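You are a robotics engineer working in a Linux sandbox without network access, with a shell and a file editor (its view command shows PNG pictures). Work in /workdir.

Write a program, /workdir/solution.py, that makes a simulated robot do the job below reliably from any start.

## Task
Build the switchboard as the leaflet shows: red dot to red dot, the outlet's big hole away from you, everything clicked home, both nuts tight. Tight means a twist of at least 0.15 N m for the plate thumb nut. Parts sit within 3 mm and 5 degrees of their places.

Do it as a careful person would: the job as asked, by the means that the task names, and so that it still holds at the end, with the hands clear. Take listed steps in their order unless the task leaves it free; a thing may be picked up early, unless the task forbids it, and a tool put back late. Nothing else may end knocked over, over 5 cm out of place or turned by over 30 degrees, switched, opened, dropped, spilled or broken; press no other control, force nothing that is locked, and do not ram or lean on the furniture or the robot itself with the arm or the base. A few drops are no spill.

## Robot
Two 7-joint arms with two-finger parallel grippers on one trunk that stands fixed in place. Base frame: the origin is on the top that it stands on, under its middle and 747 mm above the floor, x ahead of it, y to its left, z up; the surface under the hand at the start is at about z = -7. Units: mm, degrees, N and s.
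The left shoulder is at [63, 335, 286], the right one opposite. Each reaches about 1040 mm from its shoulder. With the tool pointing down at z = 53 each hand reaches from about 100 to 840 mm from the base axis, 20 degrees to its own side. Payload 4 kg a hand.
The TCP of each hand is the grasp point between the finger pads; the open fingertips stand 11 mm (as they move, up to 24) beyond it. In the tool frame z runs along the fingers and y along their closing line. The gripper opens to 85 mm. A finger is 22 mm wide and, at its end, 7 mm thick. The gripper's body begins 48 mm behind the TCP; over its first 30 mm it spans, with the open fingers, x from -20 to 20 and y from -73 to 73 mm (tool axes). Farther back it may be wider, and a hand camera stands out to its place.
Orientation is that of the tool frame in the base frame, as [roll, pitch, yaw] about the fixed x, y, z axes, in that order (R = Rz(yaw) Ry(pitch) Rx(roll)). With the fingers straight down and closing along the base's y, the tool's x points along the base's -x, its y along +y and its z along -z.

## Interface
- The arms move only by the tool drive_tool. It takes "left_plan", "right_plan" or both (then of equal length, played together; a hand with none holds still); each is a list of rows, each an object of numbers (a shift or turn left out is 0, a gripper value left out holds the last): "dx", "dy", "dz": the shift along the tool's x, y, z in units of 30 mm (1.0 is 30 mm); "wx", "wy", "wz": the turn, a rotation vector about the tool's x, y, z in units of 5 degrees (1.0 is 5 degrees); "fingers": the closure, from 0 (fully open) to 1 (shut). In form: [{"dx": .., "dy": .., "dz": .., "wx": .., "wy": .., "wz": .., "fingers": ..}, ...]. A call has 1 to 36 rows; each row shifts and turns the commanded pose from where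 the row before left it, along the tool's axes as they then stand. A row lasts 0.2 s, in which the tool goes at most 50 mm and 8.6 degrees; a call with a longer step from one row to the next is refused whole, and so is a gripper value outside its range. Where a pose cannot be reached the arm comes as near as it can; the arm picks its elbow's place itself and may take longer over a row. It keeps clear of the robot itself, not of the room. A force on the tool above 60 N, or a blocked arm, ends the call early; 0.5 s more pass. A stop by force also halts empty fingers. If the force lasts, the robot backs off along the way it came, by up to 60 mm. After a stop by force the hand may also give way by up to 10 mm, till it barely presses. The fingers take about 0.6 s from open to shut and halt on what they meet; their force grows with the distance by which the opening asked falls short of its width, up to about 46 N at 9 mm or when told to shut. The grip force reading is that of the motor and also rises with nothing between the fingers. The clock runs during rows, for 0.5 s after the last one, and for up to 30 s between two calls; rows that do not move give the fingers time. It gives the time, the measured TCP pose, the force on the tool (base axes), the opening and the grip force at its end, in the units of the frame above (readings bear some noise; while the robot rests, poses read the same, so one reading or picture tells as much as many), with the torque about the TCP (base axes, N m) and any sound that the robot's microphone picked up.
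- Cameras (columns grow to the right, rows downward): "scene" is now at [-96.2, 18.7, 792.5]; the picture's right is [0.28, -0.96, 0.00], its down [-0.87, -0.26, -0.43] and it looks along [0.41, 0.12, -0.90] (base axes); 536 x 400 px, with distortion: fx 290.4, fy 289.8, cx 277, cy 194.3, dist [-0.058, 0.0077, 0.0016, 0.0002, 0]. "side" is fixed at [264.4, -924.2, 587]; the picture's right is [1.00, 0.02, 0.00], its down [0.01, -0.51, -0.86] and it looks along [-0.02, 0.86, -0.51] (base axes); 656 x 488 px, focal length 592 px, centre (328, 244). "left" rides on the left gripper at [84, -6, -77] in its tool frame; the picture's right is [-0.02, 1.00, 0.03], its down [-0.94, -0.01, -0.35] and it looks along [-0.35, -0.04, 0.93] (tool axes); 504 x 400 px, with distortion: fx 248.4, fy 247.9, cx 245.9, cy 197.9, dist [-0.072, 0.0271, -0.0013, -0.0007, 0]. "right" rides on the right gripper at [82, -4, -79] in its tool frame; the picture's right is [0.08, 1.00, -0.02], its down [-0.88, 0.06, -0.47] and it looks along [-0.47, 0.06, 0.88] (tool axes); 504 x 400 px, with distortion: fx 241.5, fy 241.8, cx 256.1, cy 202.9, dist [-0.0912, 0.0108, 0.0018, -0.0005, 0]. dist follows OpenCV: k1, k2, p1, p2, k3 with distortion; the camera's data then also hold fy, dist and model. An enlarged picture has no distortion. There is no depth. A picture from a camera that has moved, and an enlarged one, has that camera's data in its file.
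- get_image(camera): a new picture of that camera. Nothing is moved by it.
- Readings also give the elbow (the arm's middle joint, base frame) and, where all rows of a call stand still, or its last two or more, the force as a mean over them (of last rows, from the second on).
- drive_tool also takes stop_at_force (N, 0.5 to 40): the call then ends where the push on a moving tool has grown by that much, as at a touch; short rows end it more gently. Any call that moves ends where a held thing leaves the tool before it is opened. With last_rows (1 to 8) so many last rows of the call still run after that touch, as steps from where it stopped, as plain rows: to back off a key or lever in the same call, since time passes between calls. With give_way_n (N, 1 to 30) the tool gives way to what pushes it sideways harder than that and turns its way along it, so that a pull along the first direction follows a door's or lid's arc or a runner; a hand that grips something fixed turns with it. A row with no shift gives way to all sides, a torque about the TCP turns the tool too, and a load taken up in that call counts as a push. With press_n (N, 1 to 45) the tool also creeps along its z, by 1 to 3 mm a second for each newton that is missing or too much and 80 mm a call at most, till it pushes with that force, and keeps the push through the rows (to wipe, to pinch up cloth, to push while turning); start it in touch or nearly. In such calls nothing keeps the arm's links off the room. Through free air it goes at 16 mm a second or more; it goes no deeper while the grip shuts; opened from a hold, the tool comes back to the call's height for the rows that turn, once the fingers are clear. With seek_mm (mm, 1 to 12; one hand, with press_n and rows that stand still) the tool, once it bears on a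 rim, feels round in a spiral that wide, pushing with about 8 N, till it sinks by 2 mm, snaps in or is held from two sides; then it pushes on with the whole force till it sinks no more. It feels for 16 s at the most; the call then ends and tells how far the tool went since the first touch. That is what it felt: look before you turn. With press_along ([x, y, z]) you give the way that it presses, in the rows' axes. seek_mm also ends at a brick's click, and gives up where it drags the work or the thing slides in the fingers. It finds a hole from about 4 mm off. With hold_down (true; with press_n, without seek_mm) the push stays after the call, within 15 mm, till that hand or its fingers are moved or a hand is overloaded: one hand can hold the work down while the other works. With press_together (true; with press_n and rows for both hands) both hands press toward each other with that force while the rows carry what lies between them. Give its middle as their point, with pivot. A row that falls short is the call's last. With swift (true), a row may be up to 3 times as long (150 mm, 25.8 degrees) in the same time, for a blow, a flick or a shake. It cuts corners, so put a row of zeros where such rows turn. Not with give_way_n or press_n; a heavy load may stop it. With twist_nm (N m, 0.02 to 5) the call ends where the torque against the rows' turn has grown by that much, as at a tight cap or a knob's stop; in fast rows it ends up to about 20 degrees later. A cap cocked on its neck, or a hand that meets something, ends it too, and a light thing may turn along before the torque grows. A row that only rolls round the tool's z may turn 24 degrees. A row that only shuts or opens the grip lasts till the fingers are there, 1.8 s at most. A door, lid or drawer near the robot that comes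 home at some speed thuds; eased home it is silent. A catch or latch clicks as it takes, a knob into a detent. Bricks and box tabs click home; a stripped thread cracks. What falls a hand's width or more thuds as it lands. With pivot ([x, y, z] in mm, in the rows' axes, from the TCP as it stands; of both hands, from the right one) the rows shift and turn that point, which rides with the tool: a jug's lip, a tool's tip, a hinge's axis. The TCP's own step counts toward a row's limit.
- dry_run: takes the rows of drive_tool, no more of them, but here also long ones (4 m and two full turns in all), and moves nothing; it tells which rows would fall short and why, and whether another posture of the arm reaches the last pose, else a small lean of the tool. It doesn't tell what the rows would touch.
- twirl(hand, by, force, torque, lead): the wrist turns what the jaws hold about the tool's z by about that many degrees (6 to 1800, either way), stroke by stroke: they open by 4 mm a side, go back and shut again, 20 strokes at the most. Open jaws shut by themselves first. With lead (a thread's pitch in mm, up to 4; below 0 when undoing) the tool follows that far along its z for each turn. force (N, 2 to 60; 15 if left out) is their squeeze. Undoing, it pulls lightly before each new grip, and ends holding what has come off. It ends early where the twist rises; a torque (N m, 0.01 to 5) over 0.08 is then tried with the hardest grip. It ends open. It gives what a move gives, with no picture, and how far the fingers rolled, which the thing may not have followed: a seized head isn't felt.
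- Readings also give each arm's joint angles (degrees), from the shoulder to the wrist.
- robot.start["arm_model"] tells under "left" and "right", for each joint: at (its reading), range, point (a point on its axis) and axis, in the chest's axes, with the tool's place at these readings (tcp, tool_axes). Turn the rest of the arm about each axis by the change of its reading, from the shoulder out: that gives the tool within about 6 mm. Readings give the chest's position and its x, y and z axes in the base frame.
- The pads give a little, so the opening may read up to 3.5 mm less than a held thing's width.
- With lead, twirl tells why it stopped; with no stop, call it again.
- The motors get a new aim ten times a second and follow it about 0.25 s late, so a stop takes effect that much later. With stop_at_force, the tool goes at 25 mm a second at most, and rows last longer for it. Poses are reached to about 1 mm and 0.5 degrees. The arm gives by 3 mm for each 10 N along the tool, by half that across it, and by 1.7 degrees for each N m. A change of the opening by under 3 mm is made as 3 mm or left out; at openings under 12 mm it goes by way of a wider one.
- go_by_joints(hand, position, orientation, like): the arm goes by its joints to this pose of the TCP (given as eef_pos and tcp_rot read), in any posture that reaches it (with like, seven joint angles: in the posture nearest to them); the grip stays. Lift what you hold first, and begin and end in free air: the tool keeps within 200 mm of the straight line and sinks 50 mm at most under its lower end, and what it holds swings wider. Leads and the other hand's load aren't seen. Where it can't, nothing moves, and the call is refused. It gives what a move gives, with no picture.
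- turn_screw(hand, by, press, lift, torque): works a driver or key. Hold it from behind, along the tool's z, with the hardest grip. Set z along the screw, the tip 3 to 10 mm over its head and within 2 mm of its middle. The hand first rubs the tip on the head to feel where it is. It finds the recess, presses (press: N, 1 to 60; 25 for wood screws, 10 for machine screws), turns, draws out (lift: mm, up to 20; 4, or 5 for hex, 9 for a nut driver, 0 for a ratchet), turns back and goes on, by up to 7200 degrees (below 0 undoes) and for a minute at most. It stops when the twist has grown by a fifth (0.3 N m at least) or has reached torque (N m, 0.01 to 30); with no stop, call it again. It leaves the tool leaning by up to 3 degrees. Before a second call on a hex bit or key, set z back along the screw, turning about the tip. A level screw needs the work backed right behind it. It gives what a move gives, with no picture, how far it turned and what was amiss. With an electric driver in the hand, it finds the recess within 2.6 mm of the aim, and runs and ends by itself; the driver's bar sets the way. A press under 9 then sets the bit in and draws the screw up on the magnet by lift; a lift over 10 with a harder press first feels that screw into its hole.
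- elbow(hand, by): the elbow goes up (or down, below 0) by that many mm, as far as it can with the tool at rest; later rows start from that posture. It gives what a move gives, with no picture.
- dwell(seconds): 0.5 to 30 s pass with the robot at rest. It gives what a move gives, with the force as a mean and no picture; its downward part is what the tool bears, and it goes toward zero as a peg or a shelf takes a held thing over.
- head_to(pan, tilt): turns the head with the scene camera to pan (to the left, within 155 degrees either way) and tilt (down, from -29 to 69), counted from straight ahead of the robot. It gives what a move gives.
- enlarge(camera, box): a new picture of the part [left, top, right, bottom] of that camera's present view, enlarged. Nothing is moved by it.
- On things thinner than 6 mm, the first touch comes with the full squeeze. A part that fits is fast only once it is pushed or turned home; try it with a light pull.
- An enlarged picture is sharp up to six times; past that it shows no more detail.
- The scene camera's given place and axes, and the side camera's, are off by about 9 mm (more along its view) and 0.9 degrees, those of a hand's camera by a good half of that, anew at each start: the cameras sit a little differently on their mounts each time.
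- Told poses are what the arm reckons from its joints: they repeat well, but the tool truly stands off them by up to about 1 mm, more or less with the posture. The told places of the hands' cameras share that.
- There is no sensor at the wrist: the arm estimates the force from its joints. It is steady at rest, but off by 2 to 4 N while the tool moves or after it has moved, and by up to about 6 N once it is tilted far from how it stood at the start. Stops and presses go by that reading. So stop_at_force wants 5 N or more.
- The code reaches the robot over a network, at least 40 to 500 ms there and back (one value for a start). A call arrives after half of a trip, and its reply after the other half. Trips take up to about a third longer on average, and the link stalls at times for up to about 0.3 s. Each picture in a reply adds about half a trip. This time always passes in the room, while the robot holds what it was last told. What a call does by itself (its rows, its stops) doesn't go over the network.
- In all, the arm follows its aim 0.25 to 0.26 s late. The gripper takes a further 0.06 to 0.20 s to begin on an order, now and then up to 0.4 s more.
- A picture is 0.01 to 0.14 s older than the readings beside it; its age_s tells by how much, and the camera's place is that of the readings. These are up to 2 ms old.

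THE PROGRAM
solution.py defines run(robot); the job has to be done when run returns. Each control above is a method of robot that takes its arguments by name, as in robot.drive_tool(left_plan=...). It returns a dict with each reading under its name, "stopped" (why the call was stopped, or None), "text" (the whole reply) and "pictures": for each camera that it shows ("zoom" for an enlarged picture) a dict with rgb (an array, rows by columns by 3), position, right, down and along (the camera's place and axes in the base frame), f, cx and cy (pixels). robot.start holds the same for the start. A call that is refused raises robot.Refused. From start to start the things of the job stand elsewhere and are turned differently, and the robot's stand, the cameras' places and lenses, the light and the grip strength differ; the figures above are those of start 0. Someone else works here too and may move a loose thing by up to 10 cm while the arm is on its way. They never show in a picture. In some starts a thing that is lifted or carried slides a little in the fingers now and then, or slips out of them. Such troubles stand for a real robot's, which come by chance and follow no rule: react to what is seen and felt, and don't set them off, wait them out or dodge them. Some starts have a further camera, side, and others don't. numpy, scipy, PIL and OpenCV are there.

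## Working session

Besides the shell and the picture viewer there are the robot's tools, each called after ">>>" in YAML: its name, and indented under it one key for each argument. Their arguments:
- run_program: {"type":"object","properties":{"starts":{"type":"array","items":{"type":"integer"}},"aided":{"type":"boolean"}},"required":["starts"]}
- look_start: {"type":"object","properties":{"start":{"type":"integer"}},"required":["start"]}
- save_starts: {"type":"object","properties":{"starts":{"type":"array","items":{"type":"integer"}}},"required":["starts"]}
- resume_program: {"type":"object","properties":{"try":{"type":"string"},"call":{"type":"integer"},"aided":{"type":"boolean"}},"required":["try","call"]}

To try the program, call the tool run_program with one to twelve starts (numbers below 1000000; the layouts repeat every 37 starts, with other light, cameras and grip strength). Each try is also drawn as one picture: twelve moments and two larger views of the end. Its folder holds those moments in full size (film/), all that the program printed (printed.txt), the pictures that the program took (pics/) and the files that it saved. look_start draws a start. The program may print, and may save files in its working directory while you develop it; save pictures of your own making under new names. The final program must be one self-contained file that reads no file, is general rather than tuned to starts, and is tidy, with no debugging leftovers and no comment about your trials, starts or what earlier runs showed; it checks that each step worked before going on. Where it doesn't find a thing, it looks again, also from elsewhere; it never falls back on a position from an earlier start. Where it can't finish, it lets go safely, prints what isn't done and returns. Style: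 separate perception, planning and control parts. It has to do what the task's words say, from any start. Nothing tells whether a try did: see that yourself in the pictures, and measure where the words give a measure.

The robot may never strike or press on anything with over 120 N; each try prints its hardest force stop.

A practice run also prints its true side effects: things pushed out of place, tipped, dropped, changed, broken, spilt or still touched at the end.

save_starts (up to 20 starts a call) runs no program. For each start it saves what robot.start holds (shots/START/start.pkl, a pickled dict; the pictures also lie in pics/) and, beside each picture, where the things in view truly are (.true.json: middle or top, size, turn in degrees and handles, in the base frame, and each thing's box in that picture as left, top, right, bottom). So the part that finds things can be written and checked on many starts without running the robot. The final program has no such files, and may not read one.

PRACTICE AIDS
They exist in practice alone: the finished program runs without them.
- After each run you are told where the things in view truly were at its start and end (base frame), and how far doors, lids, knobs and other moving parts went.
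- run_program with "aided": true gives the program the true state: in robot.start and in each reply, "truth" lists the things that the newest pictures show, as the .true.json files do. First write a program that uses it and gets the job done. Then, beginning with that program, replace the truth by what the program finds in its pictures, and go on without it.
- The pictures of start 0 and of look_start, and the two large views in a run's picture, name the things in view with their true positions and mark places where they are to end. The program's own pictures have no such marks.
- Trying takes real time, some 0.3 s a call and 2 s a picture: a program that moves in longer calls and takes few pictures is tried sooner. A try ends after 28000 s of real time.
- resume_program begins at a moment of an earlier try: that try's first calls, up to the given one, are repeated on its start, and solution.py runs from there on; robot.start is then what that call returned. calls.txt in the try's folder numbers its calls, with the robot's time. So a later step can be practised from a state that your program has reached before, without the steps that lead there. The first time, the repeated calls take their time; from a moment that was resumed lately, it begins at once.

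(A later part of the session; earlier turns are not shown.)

```bash
cd /workdir && cat src/l_room* && cat src/q_look*
```

```text
class Room:
    """How high things stand at each place of the table.

    Points may pass under the leaning post, and those that are `ducked` also under its foot.
    """

    WRIST = np.outer(np.linspace(-175, -340, 8), UP)

    def __init__(self, scene, without=None):
        floor = scene.heights(without)
        self._layers = [stand_on(floor.copy(), np.eye(4), solids) for solids in (POST, POST[:1], [])]
        self.level, self.heights = scene.level, self._layers[0]
        self._grown = {}

    def headroom(self, points, radius, ducked=False):
        """How far points are above all that stands within radius of them."""
        if radius not in self._grown:
            steps = round(radius / Plan.CELL)
            square = round(0.41 * steps)
            cross = cv2.getStructuringElement(cv2.MORPH_CROSS, (3, 3))
            self._grown[radius] = cv2.dilate(cv2.dilate(cv2.merge(self._layers), cross, iterations=steps - square),
                                             np.ones((2 * square + 1,) * 2))
        tops, x, z = Plan.at(self._grown[radius], points), points[..., 0], points[..., 2]
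        unducked = np.where(x + radius < -25 - z / 4, tops[..., 1], tops[..., 0])
        return z - np.where(ducked & (z < 75), tops[..., 2], unducked)

    def finger_room(self, poses, width, radius=2, ducked=False):
        return self.headroom(apply(poses, hand_points(round(width))[0]), radius, ducked).min(axis=-1)

    def hand_room(self, poses, width, ducked=False):
        """Room to spare under the hand's body and the wrist."""
        return np.minimum(self.headroom(apply(poses, hand_points(round(width))[1]), 6, ducked).min(axis=-1) - 5,
                          self.headroom(apply(poses, self.WRIST), 58).min(axis=-1) - 55)

    def spare(self, poses, width, load=None):
        """Room under all of the hand and under what it holds."""
        spare = np.minimum(self.finger_room(poses, width, 6), self.hand_room(poses, width) + 5)
        if load:
            spare = np.minimum(spare, self.headroom(apply(poses @ load.within, load.kind.skin), 6).min(axis=-1))
        return spare

    def in_sight(self, eyes, target):
        """Whether nothing stands between eyes and a target, or the top of what stands there."""
        ducked = under_foot(target)
        target = target - min(self.headroom(target, 2, ducked), 0) * UP
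        line = target + (eyes - target)[:, None] * np.linspace(0.05, 1, 60)[:, None]
        return self.headroom(line, 2, ducked).min(axis=-1) > 0


def behind_trunk(point):
    """Whether a hand has to pass between its column and the post to get to a point."""
    return point[0] < -30 and abs(point[1]) < 300


def under_foot(point):
    """Whether a point is under, or nearly under, the post's foot, which juts out behind."""
    return FOOT_END - 45 < point[0] < -50 and abs(point[1]) < 70 and point[2] < 92


def routes(arm, room, goal):
    """Ways for an arm's tool to a goal that clear the room, the lowest first.

    Each follows the joints from one posture to the other, so that none runs into a stop,
    and begins and ends straight up or down.
    """
    model, start = arm.model, arm.aim
    (posture, unturned), strains = model.postures(np.array([goal, shift(*goal[:3, 3] - start[:3, 3]) @ start]))
    if strains[0] == np.inf:
        return
    first, last = model.stretched(arm.joints), model.stretched(posture)
    detours = [[], [first], [last], [first, last]] + [[unturned]] * bool(arm.load and strains[1] < np.inf)
    from_behind, to_behind = (behind_trunk(apply(pose, -model.hand * UP)) for pose in (start, goal))
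    if from_behind or to_behind:
        gate = [model.tucked(from_behind), model.tucked(to_behind)]
        wide_out, wide_in = ([np.append(165, via[1:])] for via in (first, last))
        detours = [[], gate, wide_out * int(from_behind) + gate + wide_in * int(to_behind)]
    high_ways = []
    for vias in detours:
        poses = joint_path(model, [arm.joints, *vias, posture], start, goal)
        natural = np.maximum(poses[:, 2, 3], min(start[2, 3], goal[2, 3]))
        least = poses[:, 2, 3] - room.spare(poses, arm.width, arm.load) + 12
        least[[0, -1]] = np.maximum(least, natural)[[0, -1]]
        if least.max() > 550:
            continue
        for floor in [least] * bool(arm.load) + [np.maximum(least, natural)]:
            way = [*lifted(poses, floor, 25.0 if arm.load else 40.0), goal]
            if arm.load and near_upper_arms(model, apply(way @ arm.load.within, arm.load.kind.skin)):
                continue
            if least.max() < max(start[2, 3], goal[2, 3]) + 70:
                yield way
            else:
                high_ways.append((floor.max(), way))
    yield from (way for _, way in sorted(high_ways, key=lambda entry: entry[0]))


def near_upper_arms(model, points):
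    """Whether any point is in the cones over the columns. The robot doesn't keep what it holds off its arms."""
    to_column = norm(np.abs(points[..., :2] - [model.shoulder[0], 0]) - [0, abs(model.shoulder[1])])
    return np.any(to_column < np.minimum(0.45 * points[..., 2], 170))


def joint_path(model, postures, start, goal):
    """Closely spaced tool poses through some postures, made to begin at start and end at goal."""
    poses = model.forward(np.vstack([np.linspace(before, after, int(40 * model.effort(before, after)) + 2)
                                     for before, after in zip(postures, postures[1:])]))
    share = np.linspace(0, 1, len(poses))[:, None]
    off = inverse(poses[[0, -1]]) @ np.array([start, goal])
    weights = np.hstack([1 - share, share])
    return poses @ turns(weights @ turn_of(off), weights @ off[:, :3, 3])


def lifted(poses, floor, step):
    """The poses in steps of about one row, at heights that rise once over a floor and sink again."""
    def steps():
        between = inverse(poses[:-1]) @ poses[1:]
        return norm(between[:, :3, 3]), norm(turn_of(between))

    lengths, angles = steps()
    way = np.append(0, np.cumsum(lengths + 2 * angles))
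    heights = np.max(floor - 0.6 * np.maximum(np.abs(way[:, None] - way) - 25, 0), axis=1)
    poses = poses.copy()
    poses[:, 2, 3] = np.minimum(np.maximum.accumulate(heights), np.maximum.accumulate(heights[::-1])[::-1])
    lengths, angles = steps()
    rows = np.append(0, np.cumsum(np.maximum(lengths / step, angles / 7.5) + 1e-6))
    marks = np.interp(np.linspace(0, rows[-1], int(rows[-1]) + 2), rows, np.arange(len(rows)))[1:-1]
    between = [blend(poses[int(mark)], poses[int(mark) + 1], mark % 1) for mark in marks]
    return [poses[0], poses[0], *between, poses[-1], poses[-1]]


class Viewpoints:
    """A spread of tool poses from which an arm's camera has a free view of a target."""

    def __init__(self, arm, room, target, distances, lowest_angle=24.0):
        draw = functools.partial(np.random.default_rng(0).uniform, size=1200)
        angles = np.column_stack([draw(0, 360), draw(155, 205), draw(-28, 32)])
        poses = poses_of(Rotation.from_euler("ZXY", angles, degrees=True))
        slopes = np.tan(np.radians([draw(-lowest_angle, -2), draw(-26, 26), draw(45, 45)])).T
        outward = -np.einsum("nij,nj->ni", poses[:, :3, :3], unit(slopes))
        eyes = target + outward * draw(*distances)[:, None]
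        poses[:, :3, 3] = eyes - poses[:, :3, :3] @ arm.lens.eye
        postures, strain = arm.model.postures(poses)
        strain += np.abs(postures[:, 2]) / 2 + np.maximum(12 - postures[:, 1], 0)
        strain += np.maximum(postures[:, 3] - 125, 0)
        if not behind_trunk(target):
            strain += np.maximum(postures[:, 0] - 70, 0) / 2
            strain[(poses[:, 0, 3] < -30) & (arm.side * poses[:, 1, 3] < 330)] = np.inf
        good = np.flatnonzero((strain < 60) & (outward[:, 2] > 0.55) & (poses[:, 2, 3] > room.level + 90)
                              & (norm(poses[:, :2, 3] - arm.model.shoulder[:2]) > 150) & room.in_sight(eyes, target))
        body = apply(poses[good], hand_points(85)[1][::4])
        good = good[(room.finger_room(poses[good], 85, 6) > 25) & (room.hand_room(poses[good], 85) > 20)
                    & (room.headroom(body, 24).min(axis=-1, initial=99) > 10)]
        self.arm, self.poses, self.postures, self.strain = arm, poses[good], postures[good], strain[good]
        self.outward, self.eyes = outward[good], eyes[good]

    def ranked(self, penalty):
        """The poses, those first that are soon reached and have a low penalty."""
        cost = self.arm.model.effort(self.arm.joints, self.postures) + 0.06 * self.strain + penalty
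        return self.poses[np.argsort(cost)]

    def unlike(self, views, target):
        """Steep poses first if there are no views yet, else those from a new direction."""
        if not views:
            return self.ranked(0.3 * np.maximum(angle_between(self.outward, UP) - 12, 0))
        novelty = np.min([angle_between(self.outward, view.eye - target) for view in views], axis=0)
        return self.ranked(0.4 * np.maximum(42 - novelty, 0))

    def most_varied(self, views):
        """Poses that differ most from these views in place and in turn."""
        axes = (self.poses @ self.arm.lens.pose)[:, :3, :3]
        novelty = np.min([norm(self.eyes - view.eye) / 3 + angle_between(axes[..., 2], view.pose[:3, 2])
                          + angle_between(axes[..., 0], view.pose[:3, 0]) / 2 for view in views], axis=0)
        return self.ranked(-0.15 * novelty)


def sweep_pose(arm, bearing, height=330.0):
    """A pose high over the table, so many degrees round to the arm's own side."""
    place = arm.model.shoulder + 380 * turn(z=arm.side * bearing)[:3, 0]
    return pointing_down([*place[:2], height], arm.side * (bearing + 90))


def widest_bearing(arm):
    """How far round to its own side an arm can sweep without coming near the wall."""
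    for bearing in range(-50, 130, 2):
        if depth_from(arm.model.wall, apply(sweep_pose(arm, bearing), hand_points(85)[1])).min() < 70:
            break
    return bearing


class Crew:
    """Both arms. One works at a time, while the other waits out at its own side."""

    def __init__(self, link, wall):
        self.link = link
        self.arms = [Arm(link, name, wall) for name in HANDS]
        self.scene = None
        self.working = None

    def unfold(self):
        """Brings the arms from any posture to where they wait."""
        for arm in self.arms:
            arm.move(shift(z=max(400 - arm.aim[2, 3], 0)) @ arm.aim)
            arm.set_fingers(85)
        for arm in sorted(self.arms, key=lambda arm: arm.side * arm.aim[1, 3]):
            bearing = min(20, arm.parking - 15)
            arm.take_posture(sweep_pose(arm, bearing, 400))
            arm.swing(bearing, arm.parking)

    def engage(self, arm):
        """Makes room for an arm, or for none."""
        if self.working not in (arm, None):
            self.park(self.working)
        self.working = arm
        return arm

    def park(self, arm):
        goal, room = sweep_pose(arm, arm.parking), Room(self.scene)
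        if not arm.travel(goal, room) and not any(arm.travel(sweep_pose(arm, bearing), room) and arm.travel(goal, room)
                                                  for bearing in (0, -45, 45)):
            arm.take_posture(shift(z=max(330 - arm.aim[2, 3], 0)) @ arm.aim)
            arm.take_posture(goal)

    def by_ease(self, point):
        """The arms, first the one that gets to a point more easily."""
        def cost(arm):
            distance = norm((point - arm.model.shoulder)[:2])
            return max(distance - 480, 0) + 0.5 * max(250 - distance, 0) + 70 * (arm is not self.working)

        return sorted(self.arms, key=cost)


def look_over(link):
    """A rough plan of the table from the head's camera, for which no arm has to move."""
    views = []
    for pan in (30, -30, 0):
        link.call("head_to", pan=pan, tilt=64)
        views.append(View(link.call("get_image", camera="scene")["pictures"]["scene"]))
    palette = Palette(views)
    for view in views:
        view.palette = palette
        view.cover(np.eye(4), TRUNK + SHOULDERS)
    return Plan(views, -5.0)


class Lookout:
    """Moves the hands' cameras about to find and measure things."""

    def __init__(self, crew, overview):
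        self.crew, self.overview = crew, overview
        self.offsets = itertools.cycle((11, 5, -5))

    @property
    def scene(self):
        return self.crew.scene

    def sweep(self, arm, offset=0):
        """Wide views from an arc about the arm's column."""
        self.crew.engage(None)
        views, bearing, widest = [], arm.parking, min(115 + offset, widest_bearing(arm))
        for stop in np.linspace(widest, offset - 60, 5 + max(widest, 0) // 27):
            arm.swing(bearing, stop)
            views.append(arm.photograph())
            bearing = stop
        self.crew.working = arm
        if not arm.palette:
            arm.swing(bearing, arm.parking)
            self.crew.working, arm.palette = None, Palette(views)
            for view in views:
                view.palette = arm.palette
                view.cover(np.eye(4), TRUNK + SHOULDERS)
        return views

    def visit(self, arm, room, poses, target, span):
        """A view of the target from the first of these poses that the arm gets to."""
        for pose in poses[:40:4]:
            if self.crew.engage(arm).travel(pose, room):
                return arm.photograph(target, span)
        raise NoView(f"the {arm.name} hand finds no view of the place")

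    def look_at(self, target, span, earlier):
        """A view of span mm about a target, from another direction than the earlier ones."""
        room = Room(self.scene)
        for arm in self.crew.by_ease(target):
            poses = Viewpoints(arm, room, target, (max(200, 0.7 * span), 340)).unlike(earlier, target)
            with contextlib.suppress(NoView):
                return self.visit(arm, room, poses, target, span)
        raise NoView("no hand finds a view of the place")

    def look_round(self, target, span, count, earlier=()):
        """So many views of a target from different directions, with the earlier ones."""
        views = list(earlier)
        while len(views) < count:
            views.append(self.look_at(target, span, views))
        return views

    def look_at_ends(self, pose, x, z, span):
        """Two views of each end of a long thing."""
        ends = apply(pose, [(-x, 0, 0), (x, 0, 0)]) + z * UP
        side = self.crew.working.side if self.crew.working else 1
        return [view for end in sorted(ends, key=lambda end: -side * end[1]) for view in self.look_round(end, span, 2)]

    def survey(self):
        """Finds the table, the box and the kit, and calibrates the cameras on the way."""
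        sweeps = [self.sweep(arm) for arm in self.crew.arms]
        views = sum(sweeps, [])
        self.crew.scene = rough_scene(Plan(views, self.overview.level, self.overview))
        label_height = self.calibrate()
        for arm, sweep in zip(self.crew.arms, sweeps):
            arm.calibration.correct(sweep)
        plan = Plan(views, label_height - BOARD_HEIGHT, self.overview)
        self.crew.scene = rough_scene(plan)
        pose, scale = self.find_box()
        plan.level = pose[2, 3] - (BOX_HEIGHT + BOARD_HEIGHT) * scale
        self.crew.scene = Scene(plan, make_kinds(scale), pose)
        self.find_long_parts(plan, plan.top)
        self.find_small_parts(views)
        if self.scene.missing(long=False) or self.scene.missing(long=True):
            self.search_table()

    def calibrate(self):
        """Finds how the arms and their cameras truly sit from the lettering on the board, and gives its height."""
        arms, room = self.crew.arms, Room(self.scene)
        label = min((self.scene.box.pose @ shift(place * PITCH, LETTERING_Y, -BOX_HEIGHT) for place in (-3, 3.8)),
                    key=lambda pose: abs(pose[1, 3]))
        target, views = label[:3, 3], [[] for _ in arms]
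        for count in (12, 17, 24):
            for arm, own in zip(arms, views):
                choice = Viewpoints(arm, room, target + 3 * UP, (150, 350), 32)
                while len(own) < count:
                    own.append(self.visit(arm, room, choice.most_varied(own) if own else choice.unlike(own, target),
                                          target, 150))
            calibrations, height, error = calibrate([arm.model for arm in arms], views, label)
            log('calib', *((c.mount[:3, 3], turn_of(c.mount), (c.zeros * 100).astype(int)) for c in calibrations), round(height, 2), round(error, 2))
            if error < 0.6:
                for arm, calibration in zip(arms, calibrations):
                    arm.calibration = calibration
                return height
        raise Trouble("the cameras couldn't be calibrated")

    def find_box(self):
        """The box's pose and the kit's scale."""
        views = []
        for x in (165, 150, 180):
            views += self.look_at_ends(self.scene.box.pose, x, 26, 170)
            support, pose, scale = measure_box(views, self.scene.box.pose)
            log('box', pose[:3, 3], round(heading(pose[:3, 0]), 2), round(scale, 4), round(support, 2))
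            if support > 0.88 - len(views) / 50:
                return pose, scale
        raise Trouble("the box wasn't found")

    def find_long_parts(self, plan, ground):
        guesses = []
        for kind in self.scene.missing(long=True):
            pose = plan.locate(kind, ground, self.scene.parts + guesses)
            guesses.append(Part(kind, shift(z=self.scene.level + 6) @ pose))
        self.scene.furnish(plan, guesses)
        for guess in guesses:
            with contextlib.suppress(NoView):
                if not self.inspect_long(guess):
                    self.search_long(guess, self.look_round(guess.middle + 15 * UP, 420, 3))
        self.scene.furnish(plan)

    def find_small_parts(self, views, near=None):
        """Inspects what the views show of missing small parts, the clearest places first, from side to side."""
        places = self.scene.odd_places(views) if self.scene.missing(long=False) else []
        places = [place for place in places if near is None or norm(place - near) < 220]
        patience = len(self.scene.false_places) + 6
        while places and self.scene.missing(long=False) and len(self.scene.false_places) < patience:
            wanted = -sum(self.scene.surplus(kind.name) for kind in self.scene.missing(long=False))
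            side = self.crew.working.side if self.crew.working else 1
            batch = sorted(places[:wanted], key=lambda place: -side * place[1])
            self.scene.false_places += [place for place in batch if not self.inspect_small(place)]
            del places[:wanted]

    def inspect_long(self, guess):
        """Looks closely at the ends of a long part, and tells whether it was found there."""
        views = self.scene.dress(self.look_at_ends(guess.pose, 140 * guess.kind.scale, 12, 130))
        return self.scene.note(measure_long_part(views, guess))

    def search_long(self, part, views):
        """Inspects the place near a long part's last one where wide views seem to show it."""
        self.inspect_long(Part(part.kind, find_long_part(self.scene.dress(views), part, self.scene.heights())))

    def inspect_small(self, place):
        """Looks closely at a place, and tells whether a small part was found there."""
        kinds, wanted = self.scene.small_kinds, self.scene.missing(long=False)
        try:
            views = self.scene.dress(self.look_round(place + 12 * UP, 85, 2))
            sighting = recognise(views, kinds, wanted, place)
            if not sighting.sure and sighting.match > 0.1 and sighting.support > 0.2:
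                views = self.scene.dress(self.look_round(place + 12 * UP, 100, 3, views))
                sighting = recognise(views, kinds, wanted, place, anyhow=True)
        except NoView:
            return False
        return self.scene.note(sighting)

    def search_near(self, part):
        """Looks for a lost part about the place where it last was."""
        target = part.middle
        target[2] = Plan.at(self.scene.supports(), target) + 15
        if not part.kind.long:
            views = self.scene.dress(self.look_round(target, 110, 2))
            sighting = follow_down(views, part, np.clip(part.middle[2] - target[2] + 15, 0, 60), (3, 3, 4, 5, 5, 5))
            if sighting.support > 0.8 and sighting.match > 0.05 and self.scene.note(sighting):
                return
        views = self.look_round(target, 420, 3)
        self.scene.forget_moved(views)
        if part.kind.long:
            self.search_long(part, views)
        self.find_small_parts(views, target)

    def search_table(self):
        """Looks over the whole table again, from other places than before, also on the box and behind the post."""
        offset = next(self.offsets)
        views = [view for arm in self.crew.arms for view in self.sweep(arm, offset)]
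        self.scene.forget_moved(views)
        self.scene.parts = [part for part in self.scene.parts if part.fitted or self.scene.surplus(part.kind.name) <= 0]
        if self.scene.missing(long=True):
            self.find_long_parts(Plan(views, self.scene.level, self.overview), self.scene.top & ~self.scene.tall)
        for kind in self.scene.missing(long=True):
            self.search_near(Part(kind, self.scene.box.pose))
        self.find_small_parts(views)
        nook = np.array([FOOT_END, 0, self.scene.level + 15])
        if self.scene.missing(long=False) and Plan.at(self.scene.top, nook):
            with contextlib.suppress(NoView):
                self.find_small_parts(self.look_round(nook, 380, 3), nook)

    def find(self, name):
        """The loose parts of a kind. What is lost is first looked for nearby, then everywhere."""
        while self.scene.lost:
            part = self.scene.lost.pop()
            if self.scene.surplus(part.kind.name) < 0:
                self.search_near(part)
        if not self.scene.loose(name):
            self.search_table()
        if not self.scene.loose(name):
            self.scene.reconsider(name)
        if not self.scene.loose(name):
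            raise Trouble(f"the {name} is nowhere to be seen")
        return self.scene.loose(name)

    def measure(self, part, base):
        """A sighting of a part from close by, about where it is thought to be on a base, which is measured too."""
        if part.kind.long:
            views = self.look_at_ends(part.pose, 150 * part.kind.scale, 26, 130)
        else:
            views = self.look_round(part.middle + 15 * UP, 100, 2)
        self.scene.align(views, base)
        if part.kind.name in DOT_X:
            part.pose = red_dot_first(views, part)
        slack = (2, 2, 3, 4, 1, 0.5) if part.kind.long else (2, 2, 3, 4, 4, 3)
        return follow(self.scene.dress(views, part), part, slack, part.pose)

    def measure_modules(self, parts):
        """Sightings of some neighbouring modules in the grid, which is measured too."""
        views = self.look_round(np.mean([part.middle for part in parts], axis=0) + 15 * UP, 125, 3)
        self.scene.align(views, "grid")
        return [follow(self.scene.dress(views, part), part, (1, 1, 5, 6, 3, 1), part.pose) for part in parts]
```

>>> run_program:
  starts: [183,71,171,73,127,200,301,402,503,604,705,806]

```text
start 183: the program ran to its end; ended at 2274 s after 1087 calls; force stops 0; side effects: none; picture: runs/077_start183/film.png
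truly, at the start (base frame, mm): module grid middle [681.0, 407.0, 7.0], turned 55.0 degrees; face plate middle [313.0, -121.0, 4.0], turned -119.0 degrees; fuse module middle [87.0, -121.0, 6.0], turned 23.0 degrees; indicator module middle [508.0, 477.0, 6.0], turned -55.0 degrees; outlet module middle [263.0, 474.0, 10.0], turned 92.0 degrees; switch module middle [279.0, 336.0, 6.0], turned -37.0 degrees; switch module middle [260.0, 281.0, 6.0], turned -29.0 degrees; switch module middle [690.0, 582.0, 6.0], turned -162.0 degrees; switch module middle [71.0, 112.0, 6.0], turned 151.0 degrees; switch module middle [623.0, 525.0, 6.0], turned 46.0 degrees; bell push module middle [193.0, 213.0, 6.0], turned 26.0 degrees; fan regulator module middle [-105.0, 1.0, 15.0], turned -87.0 degrees; fuse carrier middle [95.0, -2.0, 2.0], turned -168.0 degrees; regulator cap middle [641.0, 706.0, 2.0], turned 87.0 degrees; plate thumb nut middle [315.0, 37.0, 2.0], turned 41.0 degrees; plate thumb nut middle [54.0, 228.0, 2.0], turned -67.0 degrees
truly, at the end (base frame, mm): module grid middle [379.0, 238.0, 46.0], turned -130.0 degrees; face plate middle [379.0, 238.0, 55.0], turned -130.0 degrees; fuse module middle [465.0, 342.0, 52.0], turned -129.0 degrees; indicator module middle [450.0, 323.0, 51.0], turned -130.0 degrees; outlet module middle [426.0, 295.0, 50.0], turned -129.0 degrees; switch module middle [387.0, 247.0, 52.0], turned -130.0 degrees; switch module middle [402.0, 267.0, 52.0], turned -129.0 degrees; switch module middle [340.0, 191.0, 52.0], turned -129.0 degrees; switch module middle [371.0, 229.0, 52.0], turned -130.0 degrees; switch module middle [356.0, 209.0, 52.0], turned -129.0 degrees; bell push module middle [324.0, 172.0, 52.0],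 turned -129.0 degrees; fan regulator module middle [301.0, 143.0, 55.0], turned -130.0 degrees; fuse carrier middle [465.0, 342.0, 77.0], turned 50.0 degrees; regulator cap middle [301.0, 143.0, 74.0], turned -79.0 degrees; plate thumb nut middle [490.0, 374.0, 67.0], turned -150.0 degrees; plate thumb nut middle [266.0, 103.0, 67.0], turned 94.0 degrees
The switchboard is built.

start 71: the program ran to its end; ended at 458 s after 240 calls; force stops 0; side effects: none; picture: runs/077_start71/film.png
truly, at the start (base frame, mm): module grid middle [404.0, -104.0, 5.0], turned -86.0 degrees; face plate middle [383.0, -534.0, 5.0], turned -91.0 degrees; fuse module middle [126.0, -241.0, 3.0], turned -154.0 degrees; indicator module middle [380.0, -846.0, 3.0], turned -17.0 degrees; outlet module middle [6.0, -738.0, 7.0], turned 176.0 degrees; switch module middle [486.0, -130.0, 3.0], turned 49.0 degrees; switch module middle [282.0, 194.0, 3.0], turned 56.0 degrees; switch module middle [264.0, -663.0, 3.0], turned -164.0 degrees; switch module middle [33.0, -239.0, 3.0], turned 16.0 degrees; switch module middle [99.0, 41.0, 3.0], turned -7.0 degrees; bell push module middle [215.0, -81.0, 3.0], turned -91.0 degrees; fan regulator module middle [96.0, -551.0, 13.0], turned -164.0 degrees; fuse carrier middle [466.0, -584.0, -1.0], turned 99.0 degrees; regulator cap middle [76.0, -411.0, 0.0], turned 65.0 degrees; plate thumb nut middle [174.0, -383.0, 0.0], turned 34.0 degrees; plate thumb nut middle [244.0, 3.0, 0.0], turned -143.0 degrees
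truly, at the end (base frame, mm): module grid middle [404.0, -104.0, 5.0], turned -86.0 degrees; face plate middle [383.0, -534.0, 5.0], turned -91.0 degrees; fuse module middle [126.0, -241.0, 3.0], turned -154.0 degrees; indicator module middle [380.0, -846.0, 3.0], turned -17.0 degrees; outlet module middle [6.0, -738.0, 7.0], turned 176.0 degrees; switch module middle [486.0, -130.0, 3.0], turned 49.0 degrees; switch module middle [282.0, 194.0, 3.0], turned 56.0 degrees; switch module middle [264.0, -663.0, 3.0], turned -164.0 degrees; switch module middle [33.0, -239.0, 3.0], turned 16.0 degrees; switch module middle [99.0, 41.0, 3.0], turned -7.0 degrees; bell push module middle [215.0, -81.0, 3.0], turned -91.0 degrees; fan regulator module middle [96.0, -551.0, 13.0], turned -164.0 degrees; fuse carrier middle [466.0, -584.0, -1.0], turned 99.0 degrees; regulator cap middle [76.0, -411.0, 0.0], turned 65.0 degrees; plate thumb nut middle [174.0, -383.0, 0.0], turned 34.0 degrees; plate thumb nut middle [244.0, 3.0, 0.0], turned -143.0 degrees
Stopped: the cameras couldn't be calibrated.
Not done: grid, fuse, indicator, outlet, switch, switch, switch, switch, switch, bell push, regulator, plate, cap, carrier, nut, nut

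start 171: the program ran to its end; ended at 2248 s after 1045 calls; force stops 0; side effects: none; picture: runs/077_start171/film.png
truly, at the start (base frame, mm): module grid middle [212.0, 99.0, 9.0], turned -31.0 degrees; face plate middle [594.0, -188.0, 7.0], turned -34.0 degrees; fuse module middle [53.0, 82.0, 6.0], turned 27.0 degrees; indicator module middle [262.0, 156.0, 6.0], turned -94.0 degrees; outlet module middle [492.0, -370.0, 10.0], turned 45.0 degrees; switch module middle [-36.0, 101.0, 6.0], turned -49.0 degrees; switch module middle [615.0, -362.0, 6.0], turned -78.0 degrees; switch module middle [-44.0, 276.0, 6.0], turned -154.0 degrees; switch module middle [458.0, -453.0, 6.0], turned -60.0 degrees; switch module middle [362.0, 94.0, 6.0], turned -171.0 degrees; bell push module middle [-74.0, -161.0, 6.0], turned -93.0 degrees; fan regulator module middle [46.0, -129.0, 15.0], turned -51.0 degrees; fuse carrier middle [744.0, -393.0, 2.0], turned 128.0 degrees; regulator cap middle [522.0, -302.0, 3.0], turned -152.0 degrees; plate thumb nut middle [321.0, -343.0, 3.0], turned 98.0 degrees; plate thumb nut middle [426.0, -374.0, 3.0], turned -122.0 degrees
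truly, at the end (base frame, mm): module grid middle [296.0, -131.0, 44.0], turned -39.0 degrees; face plate middle [296.0, -131.0, 52.0], turned -39.0 degrees; fuse module middle [198.0, -52.0, 49.0], turned 141.0 degrees; indicator module middle [216.0, -66.0, 49.0], turned -39.0 degrees; outlet module middle [242.0, -88.0, 47.0], turned -39.0 degrees; switch module middle [322.0, -153.0, 49.0], turned -39.0 degrees; switch module middle [305.0, -138.0, 49.0], turned -39.0 degrees; switch module middle [340.0, -167.0, 50.0], turned -39.0 degrees; switch module middle [287.0, -124.0, 49.0], turned -40.0 degrees; switch module middle [269.0, -110.0, 49.0], turned -40.0 degrees; bell push module middle [358.0, -182.0, 49.0], turned -39.0 degrees; fan regulator module middle [385.0, -204.0, 52.0], turned -39.0 degrees; fuse carrier middle [198.0, -52.0, 72.0], turned 141.0 degrees; regulator cap middle [385.0, -204.0, 70.0], turned -111.0 degrees; plate thumb nut middle [168.0, -28.0, 64.0], turned 77.0 degrees; plate thumb nut middle [423.0, -235.0, 64.0], turned 100.0 degrees
Trying again: the fingers didn't get the indicator.
The switchboard is built.

start 73: the program ran to its end; ended at 2132 s after 974 calls; force stops 0; side effects: none; picture: runs/077_start73/film.png
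truly, at the start (base frame, mm): module grid middle [430.0, -465.0, 9.0], turned 100.0 degrees; face plate middle [425.0, -36.0, 9.0], turned -83.0 degrees; fuse module middle [345.0, -660.0, 6.0], turned 157.0 degrees; indicator module middle [174.0, -14.0, 6.0], turned 79.0 degrees; outlet module middle [65.0, -587.0, 10.0], turned 144.0 degrees; switch module middle [251.0, 53.0, 6.0], turned -20.0 degrees; switch module middle [261.0, -768.0, 6.0], turned -81.0 degrees; switch module middle [234.0, 204.0, 6.0], turned -19.0 degrees; switch module middle [169.0, -458.0, 6.0], turned -121.0 degrees; switch module middle [367.0, 215.0, 6.0], turned 62.0 degrees; bell push module middle [27.0, -116.0, 6.0], turned 19.0 degrees; fan regulator module middle [124.0, -111.0, 16.0], turned 55.0 degrees; fuse carrier middle [206.0, -675.0, 2.0], turned 116.0 degrees; regulator cap middle [114.0, 114.0, 3.0], turned -102.0 degrees; plate thumb nut middle [228.0, -565.0, 3.0], turned 58.0 degrees; plate thumb nut middle [245.0, -652.0, 3.0], turned 28.0 degrees
truly, at the end (base frame, mm): module grid middle [288.0, -257.0, 47.0], turned -85.0 degrees; face plate middle [288.0, -257.0, 56.0], turned -85.0 degrees; fuse module middle [278.0, -121.0, 53.0], turned -85.0 degrees; indicator module middle [280.0, -146.0, 52.0], turned 95.0 degrees; outlet module middle [282.0, -183.0, 51.0], turned -85.0 degrees; switch module middle [288.0, -245.0, 53.0], turned -85.0 degrees; switch module middle [292.0, -295.0, 53.0], turned -86.0 degrees; switch module middle [290.0, -270.0, 53.0], turned -85.0 degrees; switch module middle [285.0, -220.0, 53.0], turned -86.0 degrees; switch module middle [294.0, -319.0, 53.0], turned -85.0 degrees; bell push module middle [296.0, -344.0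, 54.0], turned -85.0 degrees; fan regulator module middle [299.0, -382.0, 56.0], turned -85.0 degrees; fuse carrier middle [278.0, -121.0, 78.0], turned -85.0 degrees; regulator cap middle [299.0, -382.0, 75.0], turned -52.0 degrees; plate thumb nut middle [273.0, -80.0, 68.0], turned 54.0 degrees; plate thumb nut middle [303.0, -435.0, 68.0], turned -16.0 degrees
Trying again: the plate slipped in the left hand.
The switchboard is built.

start 127: the program ran to its end; ended at 2290 s after 932 calls; force stops 0; side effects: none; picture: runs/077_start127/film.png
truly, at the start (base frame, mm): module grid middle [435.0, 60.0, 6.0], turned -89.0 degrees; face plate middle [426.0, -325.0, 3.0], turned 85.0 degrees; fuse module middle [72.0, 198.0, 3.0], turned -63.0 degrees; indicator module middle [301.0, 175.0, 3.0], turned 64.0 degrees; outlet module middle [344.0, 104.0, 6.0], turned 170.0 degrees; switch module middle [331.0, -531.0, 3.0], turned -107.0 degrees; switch module middle [173.0, -519.0, 3.0], turned 55.0 degrees; switch module middle [373.0, 33.0, 3.0], turned -13.0 degrees; switch module middle [353.0, 337.0, 3.0], turned 125.0 degrees; switch module middle [222.0, 336.0, 3.0], turned 100.0 degrees; bell push module middle [130.0, -402.0, 3.0], turned 112.0 degrees; fan regulator module middle [334.0, -469.0, 11.0], turned -80.0 degrees; fuse carrier middle [132.0, -197.0, -1.0], turned -139.0 degrees; regulator cap middle [511.0, 138.0, 0.0], turned 142.0 degrees; plate thumb nut middle [221.0, -504.0, 0.0], turned -76.0 degrees; plate thumb nut middle [174.0, -302.0, 0.0], turned 68.0 degrees
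truly, at the end (base frame, mm): module grid middle [300.0, -160.0, 39.0], turned -89.0 degrees; face plate middle [300.0, -160.0, 47.0], turned 91.0 degrees; fuse module middle [298.0, -37.0, 45.0], turned -89.0 degrees; indicator module middle [298.0, -59.0, 44.0], turned -89.0 degrees; outlet module middle [299.0, -93.0, 42.0], turned -89.0 degrees; switch module middle [300.0, -148.0, 44.0], turned -89.0 degrees; switch module middle [301.0, -171.0, 44.0], turned -88.0 degrees; switch module middle [300.0, -126.0, 44.0], turned -89.0 degrees; switch module middle [301.0, -193.0, 45.0], turned -89.0 degrees; switch module middle [302.0, -215.0, 45.0], turned -89.0 degrees; bell push module middle [302.0, -238.0, 44.0], turned -89.0 degrees; fan regulator module middle [303.0, -271.0, 47.0], turned 91.0 degrees; fuse carrier middle [298.0, -37.0, 67.0], turned 92.0 degrees; regulator cap middle [303.0, -271.0, 64.0], turned 35.0 degrees; plate thumb nut middle [304.0, -318.0, 58.0], turned 179.0 degrees; plate thumb nut middle [296.0, 1.0, 58.0], turned -104.0 degrees
The switchboard is built.

start 200: the program ran to its end; ended at 2290 s after 1088 calls; force stops 1, the hardest at 60 N; side effects: none; picture: runs/077_start200/film.png
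truly, at the start (base frame, mm): module grid middle [409.0, -181.0, 11.0], turned -88.0 degrees; face plate middle [443.0, 241.0, 11.0], turned -93.0 degrees; fuse module middle [407.0, 538.0, 8.0], turned -177.0 degrees; indicator module middle [250.0, -237.0, 8.0], turned -88.0 degrees; outlet module middle [36.0, 170.0, 12.0], turned -110.0 degrees; switch module middle [145.0, 269.0, 8.0], turned 14.0 degrees; switch module middle [321.0, 424.0, 8.0], turned 103.0 degrees; switch module middle [115.0, 161.0, 8.0], turned -102.0 degrees; switch module middle [341.0, 341.0, 8.0], turned -128.0 degrees; switch module middle [314.0, -230.0, 8.0], turned -27.0 degrees; bell push module middle [259.0, 400.0, 8.0], turned -150.0 degrees; fan regulator module middle [152.0, -12.0, 17.0], turned 79.0 degrees; fuse carrier middle [501.0, -163.0, 4.0], turned 157.0 degrees; regulator cap middle [175.0, -65.0, 5.0], turned 176.0 degrees; plate thumb nut middle [204.0, -207.0, 5.0], turned 96.0 degrees; plate thumb nut middle [157.0, -281.0, 5.0], turned 73.0 degrees
truly, at the end (base frame, mm): module grid middle [286.0, 32.0, 46.0], turned -91.0 degrees; face plate middle [286.0, 32.0, 53.0], turned -91.0 degrees; fuse module middle [289.0, 157.0, 51.0], turned 89.0 degrees; indicator module middle [289.0, 135.0, 50.0], turned -91.0 degrees; outlet module middle [288.0, 101.0, 49.0], turned -91.0 degrees; switch module middle [287.0, 44.0, 51.0], turned -91.0 degrees; switch module middle [285.0, -25.0, 51.0], turned -91.0 degrees; switch module middle [287.0, 66.0, 51.0], turned -91.0 degrees; switch module middle [286.0, -2.0, 51.0], turned -91.0 degrees; switch module middle [286.0, 21.0, 51.0], turned -92.0 degrees; bell push module middle [284.0, -48.0, 51.0],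 turned -91.0 degrees; fan regulator module middle [283.0, -82.0, 54.0], turned 89.0 degrees; fuse carrier middle [289.0, 157.0, 74.0], turned -91.0 degrees; regulator cap middle [283.0, -82.0, 71.0], turned 179.0 degrees; plate thumb nut middle [289.0, 196.0, 65.0], turned -68.0 degrees; plate thumb nut middle [282.0, -130.0, 65.0], turned -98.0 degrees
Trying again: the grid slipped in the right hand.
Trying again: the indicator slipped in the left hand.
Trying again: the nut slipped in the left hand.
The switchboard is built.

start 301: the program ran to its end; ended at 2803 s after 1191 calls; force stops 0; side effects: none; picture: runs/077_start301/film.png
truly, at the start (base frame, mm): module grid middle [443.0, 157.0, 13.0], turned -91.0 degrees; face plate middle [466.0, -251.0, 13.0], turned -95.0 degrees; fuse module middle [77.0, 217.0, 11.0], turned 55.0 degrees; indicator module middle [325.0, -338.0, 11.0], turned 52.0 degrees; outlet module middle [519.0, 150.0, 14.0], turned 148.0 degrees; switch module middle [139.0, -51.0, 11.0], turned -112.0 degrees; switch module middle [204.0, 364.0, 11.0], turned -26.0 degrees; switch module middle [261.0, 321.0, 11.0], turned -146.0 degrees; switch module middle [241.0, -495.0, 11.0], turned 147.0 degrees; switch module middle [309.0, -423.0, 11.0], turned -150.0 degrees; bell push module middle [297.0, 233.0, 11.0], turned -77.0 degrees; fan regulator module middle [97.0, -236.0, 20.0], turned -179.0 degrees; fuse carrier middle [186.0, -379.0, 6.0], turned -178.0 degrees; regulator cap middle [179.0, -213.0, 7.0], turned -176.0 degrees; plate thumb nut middle [215.0, -140.0, 7.0], turned -135.0 degrees; plate thumb nut middle [166.0, 190.0, 7.0], turned 116.0 degrees
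truly, at the end (base frame, mm): module grid middle [316.0, -58.0, 49.0], turned -87.0 degrees; face plate middle [316.0, -58.0, 58.0], turned -87.0 degrees; fuse module middle [310.0, 72.0, 55.0], turned -88.0 degrees; indicator module middle [311.0, 49.0, 54.0], turned 93.0 degrees; outlet module middle [313.0, 13.0, 53.0], turned -87.0 degrees; switch module middle [315.0, -22.0, 55.0], turned -87.0 degrees; switch module middle [319.0, -117.0, 55.0], turned -88.0 degrees; switch module middle [316.0, -46.0, 55.0], turned -87.0 degrees; switch module middle [317.0, -93.0, 55.0], turned -87.0 degrees; switch module middle [317.0, -69.0, 55.0], turned -87.0 degrees; bell push module middle [320.0, -140.0, 55.0], turned -87.0 degrees; fan regulator module middle [321.0, -176.0, 58.0], turned -87.0 degrees; fuse carrier middle [310.0, 72.0, 79.0], turned -88.0 degrees; regulator cap middle [321.0, -176.0, 76.0], turned -154.0 degrees; plate thumb nut middle [324.0, -226.0, 70.0], turned 108.0 degrees; plate thumb nut middle [307.0, 112.0, 70.0], turned -47.0 degrees
Trying again: the switch has shifted.
Trying again: the nut slipped in the left hand.
Trying again: the nut isn't where it was.
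The switchboard is built.

start 402: the program ran to its end; ended at 2434 s after 1060 calls; force stops 0; side effects: none; picture: runs/077_start402/film.png
truly, at the start (base frame, mm): module grid middle [440.0, 157.0, 6.0], turned -93.0 degrees; face plate middle [381.0, 544.0, 9.0], turned -80.0 degrees; fuse module middle [317.0, 75.0, 6.0], turned 42.0 degrees; indicator module middle [365.0, 785.0, 6.0], turned -111.0 degrees; outlet module middle [97.0, 752.0, 10.0], turned 129.0 degrees; switch module middle [122.0, 432.0, 6.0], turned -128.0 degrees; switch module middle [162.0, 278.0, 6.0], turned -62.0 degrees; switch module middle [47.0, 557.0, 6.0], turned 26.0 degrees; switch module middle [172.0, 582.0, 6.0], turned 121.0 degrees; switch module middle [292.0, 616.0, 6.0], turned 150.0 degrees; bell push module middle [443.0, -163.0, 6.0], turned 61.0 degrees; fan regulator module middle [57.0, 121.0, 15.0], turned 166.0 degrees; fuse carrier middle [85.0, -81.0, 2.0], turned 122.0 degrees; regulator cap middle [150.0, 132.0, 3.0], turned 165.0 degrees; plate thumb nut middle [166.0, 184.0, 3.0], turned -33.0 degrees; plate thumb nut middle [248.0, -15.0, 3.0], turned -137.0 degrees
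truly, at the end (base frame, mm): module grid middle [266.0, 326.0, 44.0], turned -88.0 degrees; face plate middle [266.0, 325.0, 52.0], turned 92.0 degrees; fuse module middle [263.0, 453.0, 50.0], turned 92.0 degrees; indicator module middle [263.0, 430.0, 49.0], turned -88.0 degrees; outlet module middle [264.0, 395.0, 47.0], turned -88.0 degrees; switch module middle [265.0, 361.0, 50.0], turned -88.0 degrees; switch module middle [267.0, 314.0, 50.0], turned -88.0 degrees; switch module middle [269.0, 268.0, 50.0], turned -88.0 degrees; switch module middle [268.0, 291.0, 50.0], turned -88.0 degrees; switch module middle [266.0, 337.0, 50.0], turned -88.0 degrees; bell push module middle [269.0, 245.0, 50.0], turned -88.0 degrees; fan regulator module middle [270.0, 210.0, 53.0], turned 92.0 degrees; fuse carrier middle [263.0, 453.0, 73.0], turned 92.0 degrees; regulator cap middle [270.0, 210.0, 70.0], turned 128.0 degrees; plate thumb nut middle [260.0, 491.0, 64.0], turned -55.0 degrees; plate thumb nut middle [271.0, 160.0, 64.0], turned -103.0 degrees
Trying again: the fingers didn't get the switch.
Trying again: the switch slipped in the left hand.
The switchboard is built.

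start 503: the program ran to its end; ended at 2312 s after 972 calls; force stops 0; side effects: none; picture: runs/077_start503/film.png
truly, at the start (base frame, mm): module grid middle [442.0, 175.0, 11.0], turned -97.0 degrees; face plate middle [369.0, -377.0, 11.0], turned -94.0 degrees; fuse module middle [312.0, 419.0, 8.0], turned 165.0 degrees; indicator module middle [263.0, -496.0, 8.0], turned 169.0 degrees; outlet module middle [248.0, -273.0, 12.0], turned 171.0 degrees; switch module middle [139.0, -370.0, 8.0], turned -43.0 degrees; switch module middle [220.0, 324.0, 8.0], turned 48.0 degrees; switch module middle [378.0, -51.0, 8.0], turned -113.0 degrees; switch module middle [369.0, 352.0, 8.0], turned -23.0 degrees; switch module middle [252.0, -399.0, 8.0], turned -114.0 degrees; bell push module middle [154.0, -269.0, 8.0], turned -89.0 degrees; fan regulator module middle [73.0, 115.0, 17.0], turned -19.0 degrees; fuse carrier middle [208.0, 3.0, 4.0], turned 76.0 degrees; regulator cap middle [514.0, 77.0, 5.0], turned -11.0 degrees; plate thumb nut middle [319.0, 225.0, 5.0], turned -175.0 degrees; plate thumb nut middle [202.0, -77.0, 5.0], turned 57.0 degrees
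truly, at the end (base frame, mm): module grid middle [279.0, -26.0, 45.0], turned -96.0 degrees; face plate middle [279.0, -26.0, 52.0], turned 84.0 degrees; fuse module middle [293.0, 96.0, 50.0], turned -96.0 degrees; indicator module middle [291.0, 73.0, 49.0], turned -96.0 degrees; outlet module middle [287.0, 40.0, 48.0], turned -96.0 degrees; switch module middle [273.0, -81.0, 50.0], turned -96.0 degrees; switch module middle [281.0, -15.0, 50.0], turned -96.0 degrees; switch module middle [283.0, 7.0, 50.0], turned -96.0 degrees; switch module middle [276.0, -59.0, 50.0], turned -96.0 degrees; switch module middle [278.0, -37.0, 50.0], turned -96.0 degrees; bell push module middle [271.0, -103.0, 50.0], turned -96.0 degrees; fan regulator module middle [267.0, -136.0, 53.0], turned -96.0 degrees; fuse carrier middle [293.0, 96.0, 72.0], turned -97.0 degrees; regulator cap middle [267.0, -136.0, 70.0], turned 2.0 degrees; plate thumb nut middle [296.0, 133.0, 64.0], turned 3.0 degrees; plate thumb nut middle [261.0, -183.0, 64.0], turned -177.0 degrees
The switchboard is built.

start 604: the program ran to its end; ended at 2523 s after 1036 calls; force stops 0; side effects: none; picture: runs/077_start604/film.png
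truly, at the start (base frame, mm): module grid middle [435.0, 46.0, 10.0], turned -88.0 degrees; face plate middle [446.0, -442.0, 12.0], turned -80.0 degrees; fuse module middle [131.0, -194.0, 9.0], turned -21.0 degrees; indicator module middle [83.0, -49.0, 9.0], turned -139.0 degrees; outlet module middle [233.0, 189.0, 12.0], turned -34.0 degrees; switch module middle [208.0, -592.0, 9.0], turned -72.0 degrees; switch module middle [472.0, -197.0, 9.0], turned -98.0 degrees; switch module middle [347.0, 50.0, 9.0], turned 1.0 degrees; switch module middle [272.0, 61.0, 9.0], turned -157.0 degrees; switch module middle [272.0, -517.0, 9.0], turned 112.0 degrees; bell push module middle [202.0, -174.0, 9.0], turned -179.0 degrees; fan regulator module middle [194.0, -278.0, 17.0], turned 98.0 degrees; fuse carrier middle [341.0, -511.0, 5.0], turned -95.0 degrees; regulator cap middle [491.0, -322.0, 6.0], turned -159.0 degrees; plate thumb nut middle [144.0, -485.0, 6.0], turned -160.0 degrees; plate thumb nut middle [117.0, -614.0, 6.0], turned -30.0 degrees
truly, at the end (base frame, mm): module grid middle [294.0, -234.0, 46.0], turned -90.0 degrees; face plate middle [294.0, -234.0, 54.0], turned 90.0 degrees; fuse module middle [295.0, -109.0, 52.0], turned 90.0 degrees; indicator module middle [295.0, -132.0, 51.0], turned 90.0 degrees; outlet module middle [294.0, -166.0, 49.0], turned -90.0 degrees; switch module middle [294.0, -291.0, 51.0], turned -90.0 degrees; switch module middle [294.0, -200.0, 52.0], turned -90.0 degrees; switch module middle [294.0, -223.0, 51.0], turned -90.0 degrees; switch module middle [294.0, -268.0, 51.0], turned -90.0 degrees; switch module middle [294.0, -245.0, 51.0], turned -90.0 degrees; bell push module middle [294.0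, -314.0, 51.0], turned -90.0 degrees; fan regulator module middle [294.0, -348.0, 54.0], turned 90.0 degrees; fuse carrier middle [295.0, -109.0, 74.0], turned 90.0 degrees; regulator cap middle [294.0, -348.0, 72.0], turned -126.0 degrees; plate thumb nut middle [294.0, -71.0, 66.0], turned 17.0 degrees; plate thumb nut middle [293.0, -396.0, 66.0], turned -133.0 degrees
Trying again: the fingers didn't get the outlet.
The switchboard is built.

start 705: the program ran to its end; ended at 2172 s after 998 calls; force stops 0; side effects: none; picture: runs/077_start705/film.png
truly, at the start (base frame, mm): module grid middle [416.0, -18.0, 3.0], turned -108.0 degrees; face plate middle [443.0, 481.0, 6.0], turned 102.0 degrees; fuse module middle [254.0, -238.0, 3.0], turned -31.0 degrees; indicator module middle [401.0, 795.0, 3.0], turned 76.0 degrees; outlet module middle [135.0, 509.0, 7.0], turned -88.0 degrees; switch module middle [298.0, -114.0, 3.0], turned 161.0 degrees; switch module middle [332.0, 544.0, 3.0], turned -25.0 degrees; switch module middle [180.0, 378.0, 3.0], turned -159.0 degrees; switch module middle [119.0, 639.0, 3.0], turned 153.0 degrees; switch module middle [288.0, 631.0, 3.0], turned 157.0 degrees; bell push module middle [307.0, -33.0, 3.0], turned 52.0 degrees; fan regulator module middle [124.0, 24.0, 13.0], turned -141.0 degrees; fuse carrier middle [140.0, -239.0, -1.0], turned -108.0 degrees; regulator cap middle [170.0, 149.0, 0.0], turned 102.0 degrees; plate thumb nut middle [202.0, -56.0, 0.0], turned -73.0 degrees; plate thumb nut middle [133.0, 284.0, 0.0], turned -40.0 degrees
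truly, at the end (base frame, mm): module grid middle [296.0, 265.0, 43.0], turned -96.0 degrees; face plate middle [296.0, 265.0, 51.0], turned 83.0 degrees; fuse module middle [311.0, 398.0, 49.0], turned 83.0 degrees; indicator module middle [308.0, 374.0, 48.0], turned 83.0 degrees; outlet module middle [304.0, 338.0, 46.0], turned -96.0 degrees; switch module middle [295.0, 253.0, 49.0], turned -97.0 degrees; switch module middle [300.0, 301.0, 49.0], turned -96.0 degrees; switch module middle [289.0, 205.0, 49.0], turned -97.0 degrees; switch module middle [292.0, 229.0, 49.0], turned -97.0 degrees; switch module middle [298.0, 277.0, 49.0], turned -97.0 degrees; bell push module middle [287.0, 181.0, 49.0], turned -97.0 degrees; fan regulator module middle [282.0, 145.0, 52.0], turned -97.0 degrees; fuse carrier middle [311.0, 398.0, 73.0], turned 83.0 degrees; regulator cap middle [282.0, 145.0, 70.0], turned 96.0 degrees; plate thumb nut middle [277.0, 93.0, 64.0], turned -111.0 degrees; plate thumb nut middle [315.0, 437.0, 64.0], turned 12.0 degrees
Trying again: the indicator slipped in the left hand.
The switchboard is built.

start 806: the program ran to its end; ended at 2098 s after 974 calls; force stops 0; side effects: none; picture: runs/077_start806/film.png
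truly, at the start (base frame, mm): module grid middle [387.0, 357.0, 11.0], turned -86.0 degrees; face plate middle [448.0, -76.0, 11.0], turned -81.0 degrees; fuse module middle [245.0, -332.0, 8.0], turned 78.0 degrees; indicator module middle [281.0, 593.0, 8.0], turned -123.0 degrees; outlet module middle [295.0, 468.0, 12.0], turned 145.0 degrees; switch module middle [530.0, 438.0, 8.0], turned -156.0 degrees; switch module middle [317.0, -412.0, 8.0], turned 88.0 degrees; switch module middle [213.0, 473.0, 8.0], turned -2.0 degrees; switch module middle [186.0, 577.0, 8.0], turned -169.0 degrees; switch module middle [180.0, -302.0, 8.0], turned -37.0 degrees; bell push module middle [461.0, 328.0, 8.0], turned -140.0 degrees; fan regulator module middle [374.0, -144.0, 17.0], turned 167.0 degrees; fuse carrier middle [454.0, 144.0, 4.0], turned -164.0 degrees; regulator cap middle [149.0, 38.0, 5.0], turned -170.0 degrees; plate thumb nut middle [72.0, 249.0, 5.0], turned -16.0 degrees; plate thumb nut middle [167.0, -205.0, 5.0], turned 135.0 degrees
truly, at the end (base frame, mm): module grid middle [284.0, 113.0, 45.0], turned -83.0 degrees; face plate middle [283.0, 113.0, 52.0], turned -83.0 degrees; fuse module middle [270.0, 234.0, 50.0], turned -84.0 degrees; indicator module middle [272.0, 212.0, 49.0], turned -84.0 degrees; outlet module middle [276.0, 179.0, 48.0], turned -83.0 degrees; switch module middle [280.0, 146.0, 50.0], turned -84.0 degrees; switch module middle [288.0, 80.0, 50.0], turned -84.0 degrees; switch module middle [290.0, 58.0, 50.0], turned -84.0 degrees; switch module middle [285.0, 102.0, 50.0], turned -84.0 degrees; switch module middle [282.0, 124.0, 50.0], turned -84.0 degrees; bell push module middle [293.0, 36.0, 50.0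], turned -84.0 degrees; fan regulator module middle [296.0, 3.0, 53.0], turned 97.0 degrees; fuse carrier middle [270.0, 234.0, 72.0], turned -84.0 degrees; regulator cap middle [296.0, 3.0, 69.0], turned -165.0 degrees; plate thumb nut middle [265.0, 271.0, 63.0], turned -71.0 degrees; plate thumb nut middle [302.0, -44.0, 63.0], turned -17.0 degrees
Trying again: the fuse isn't where it was.
The switchboard is built.
```

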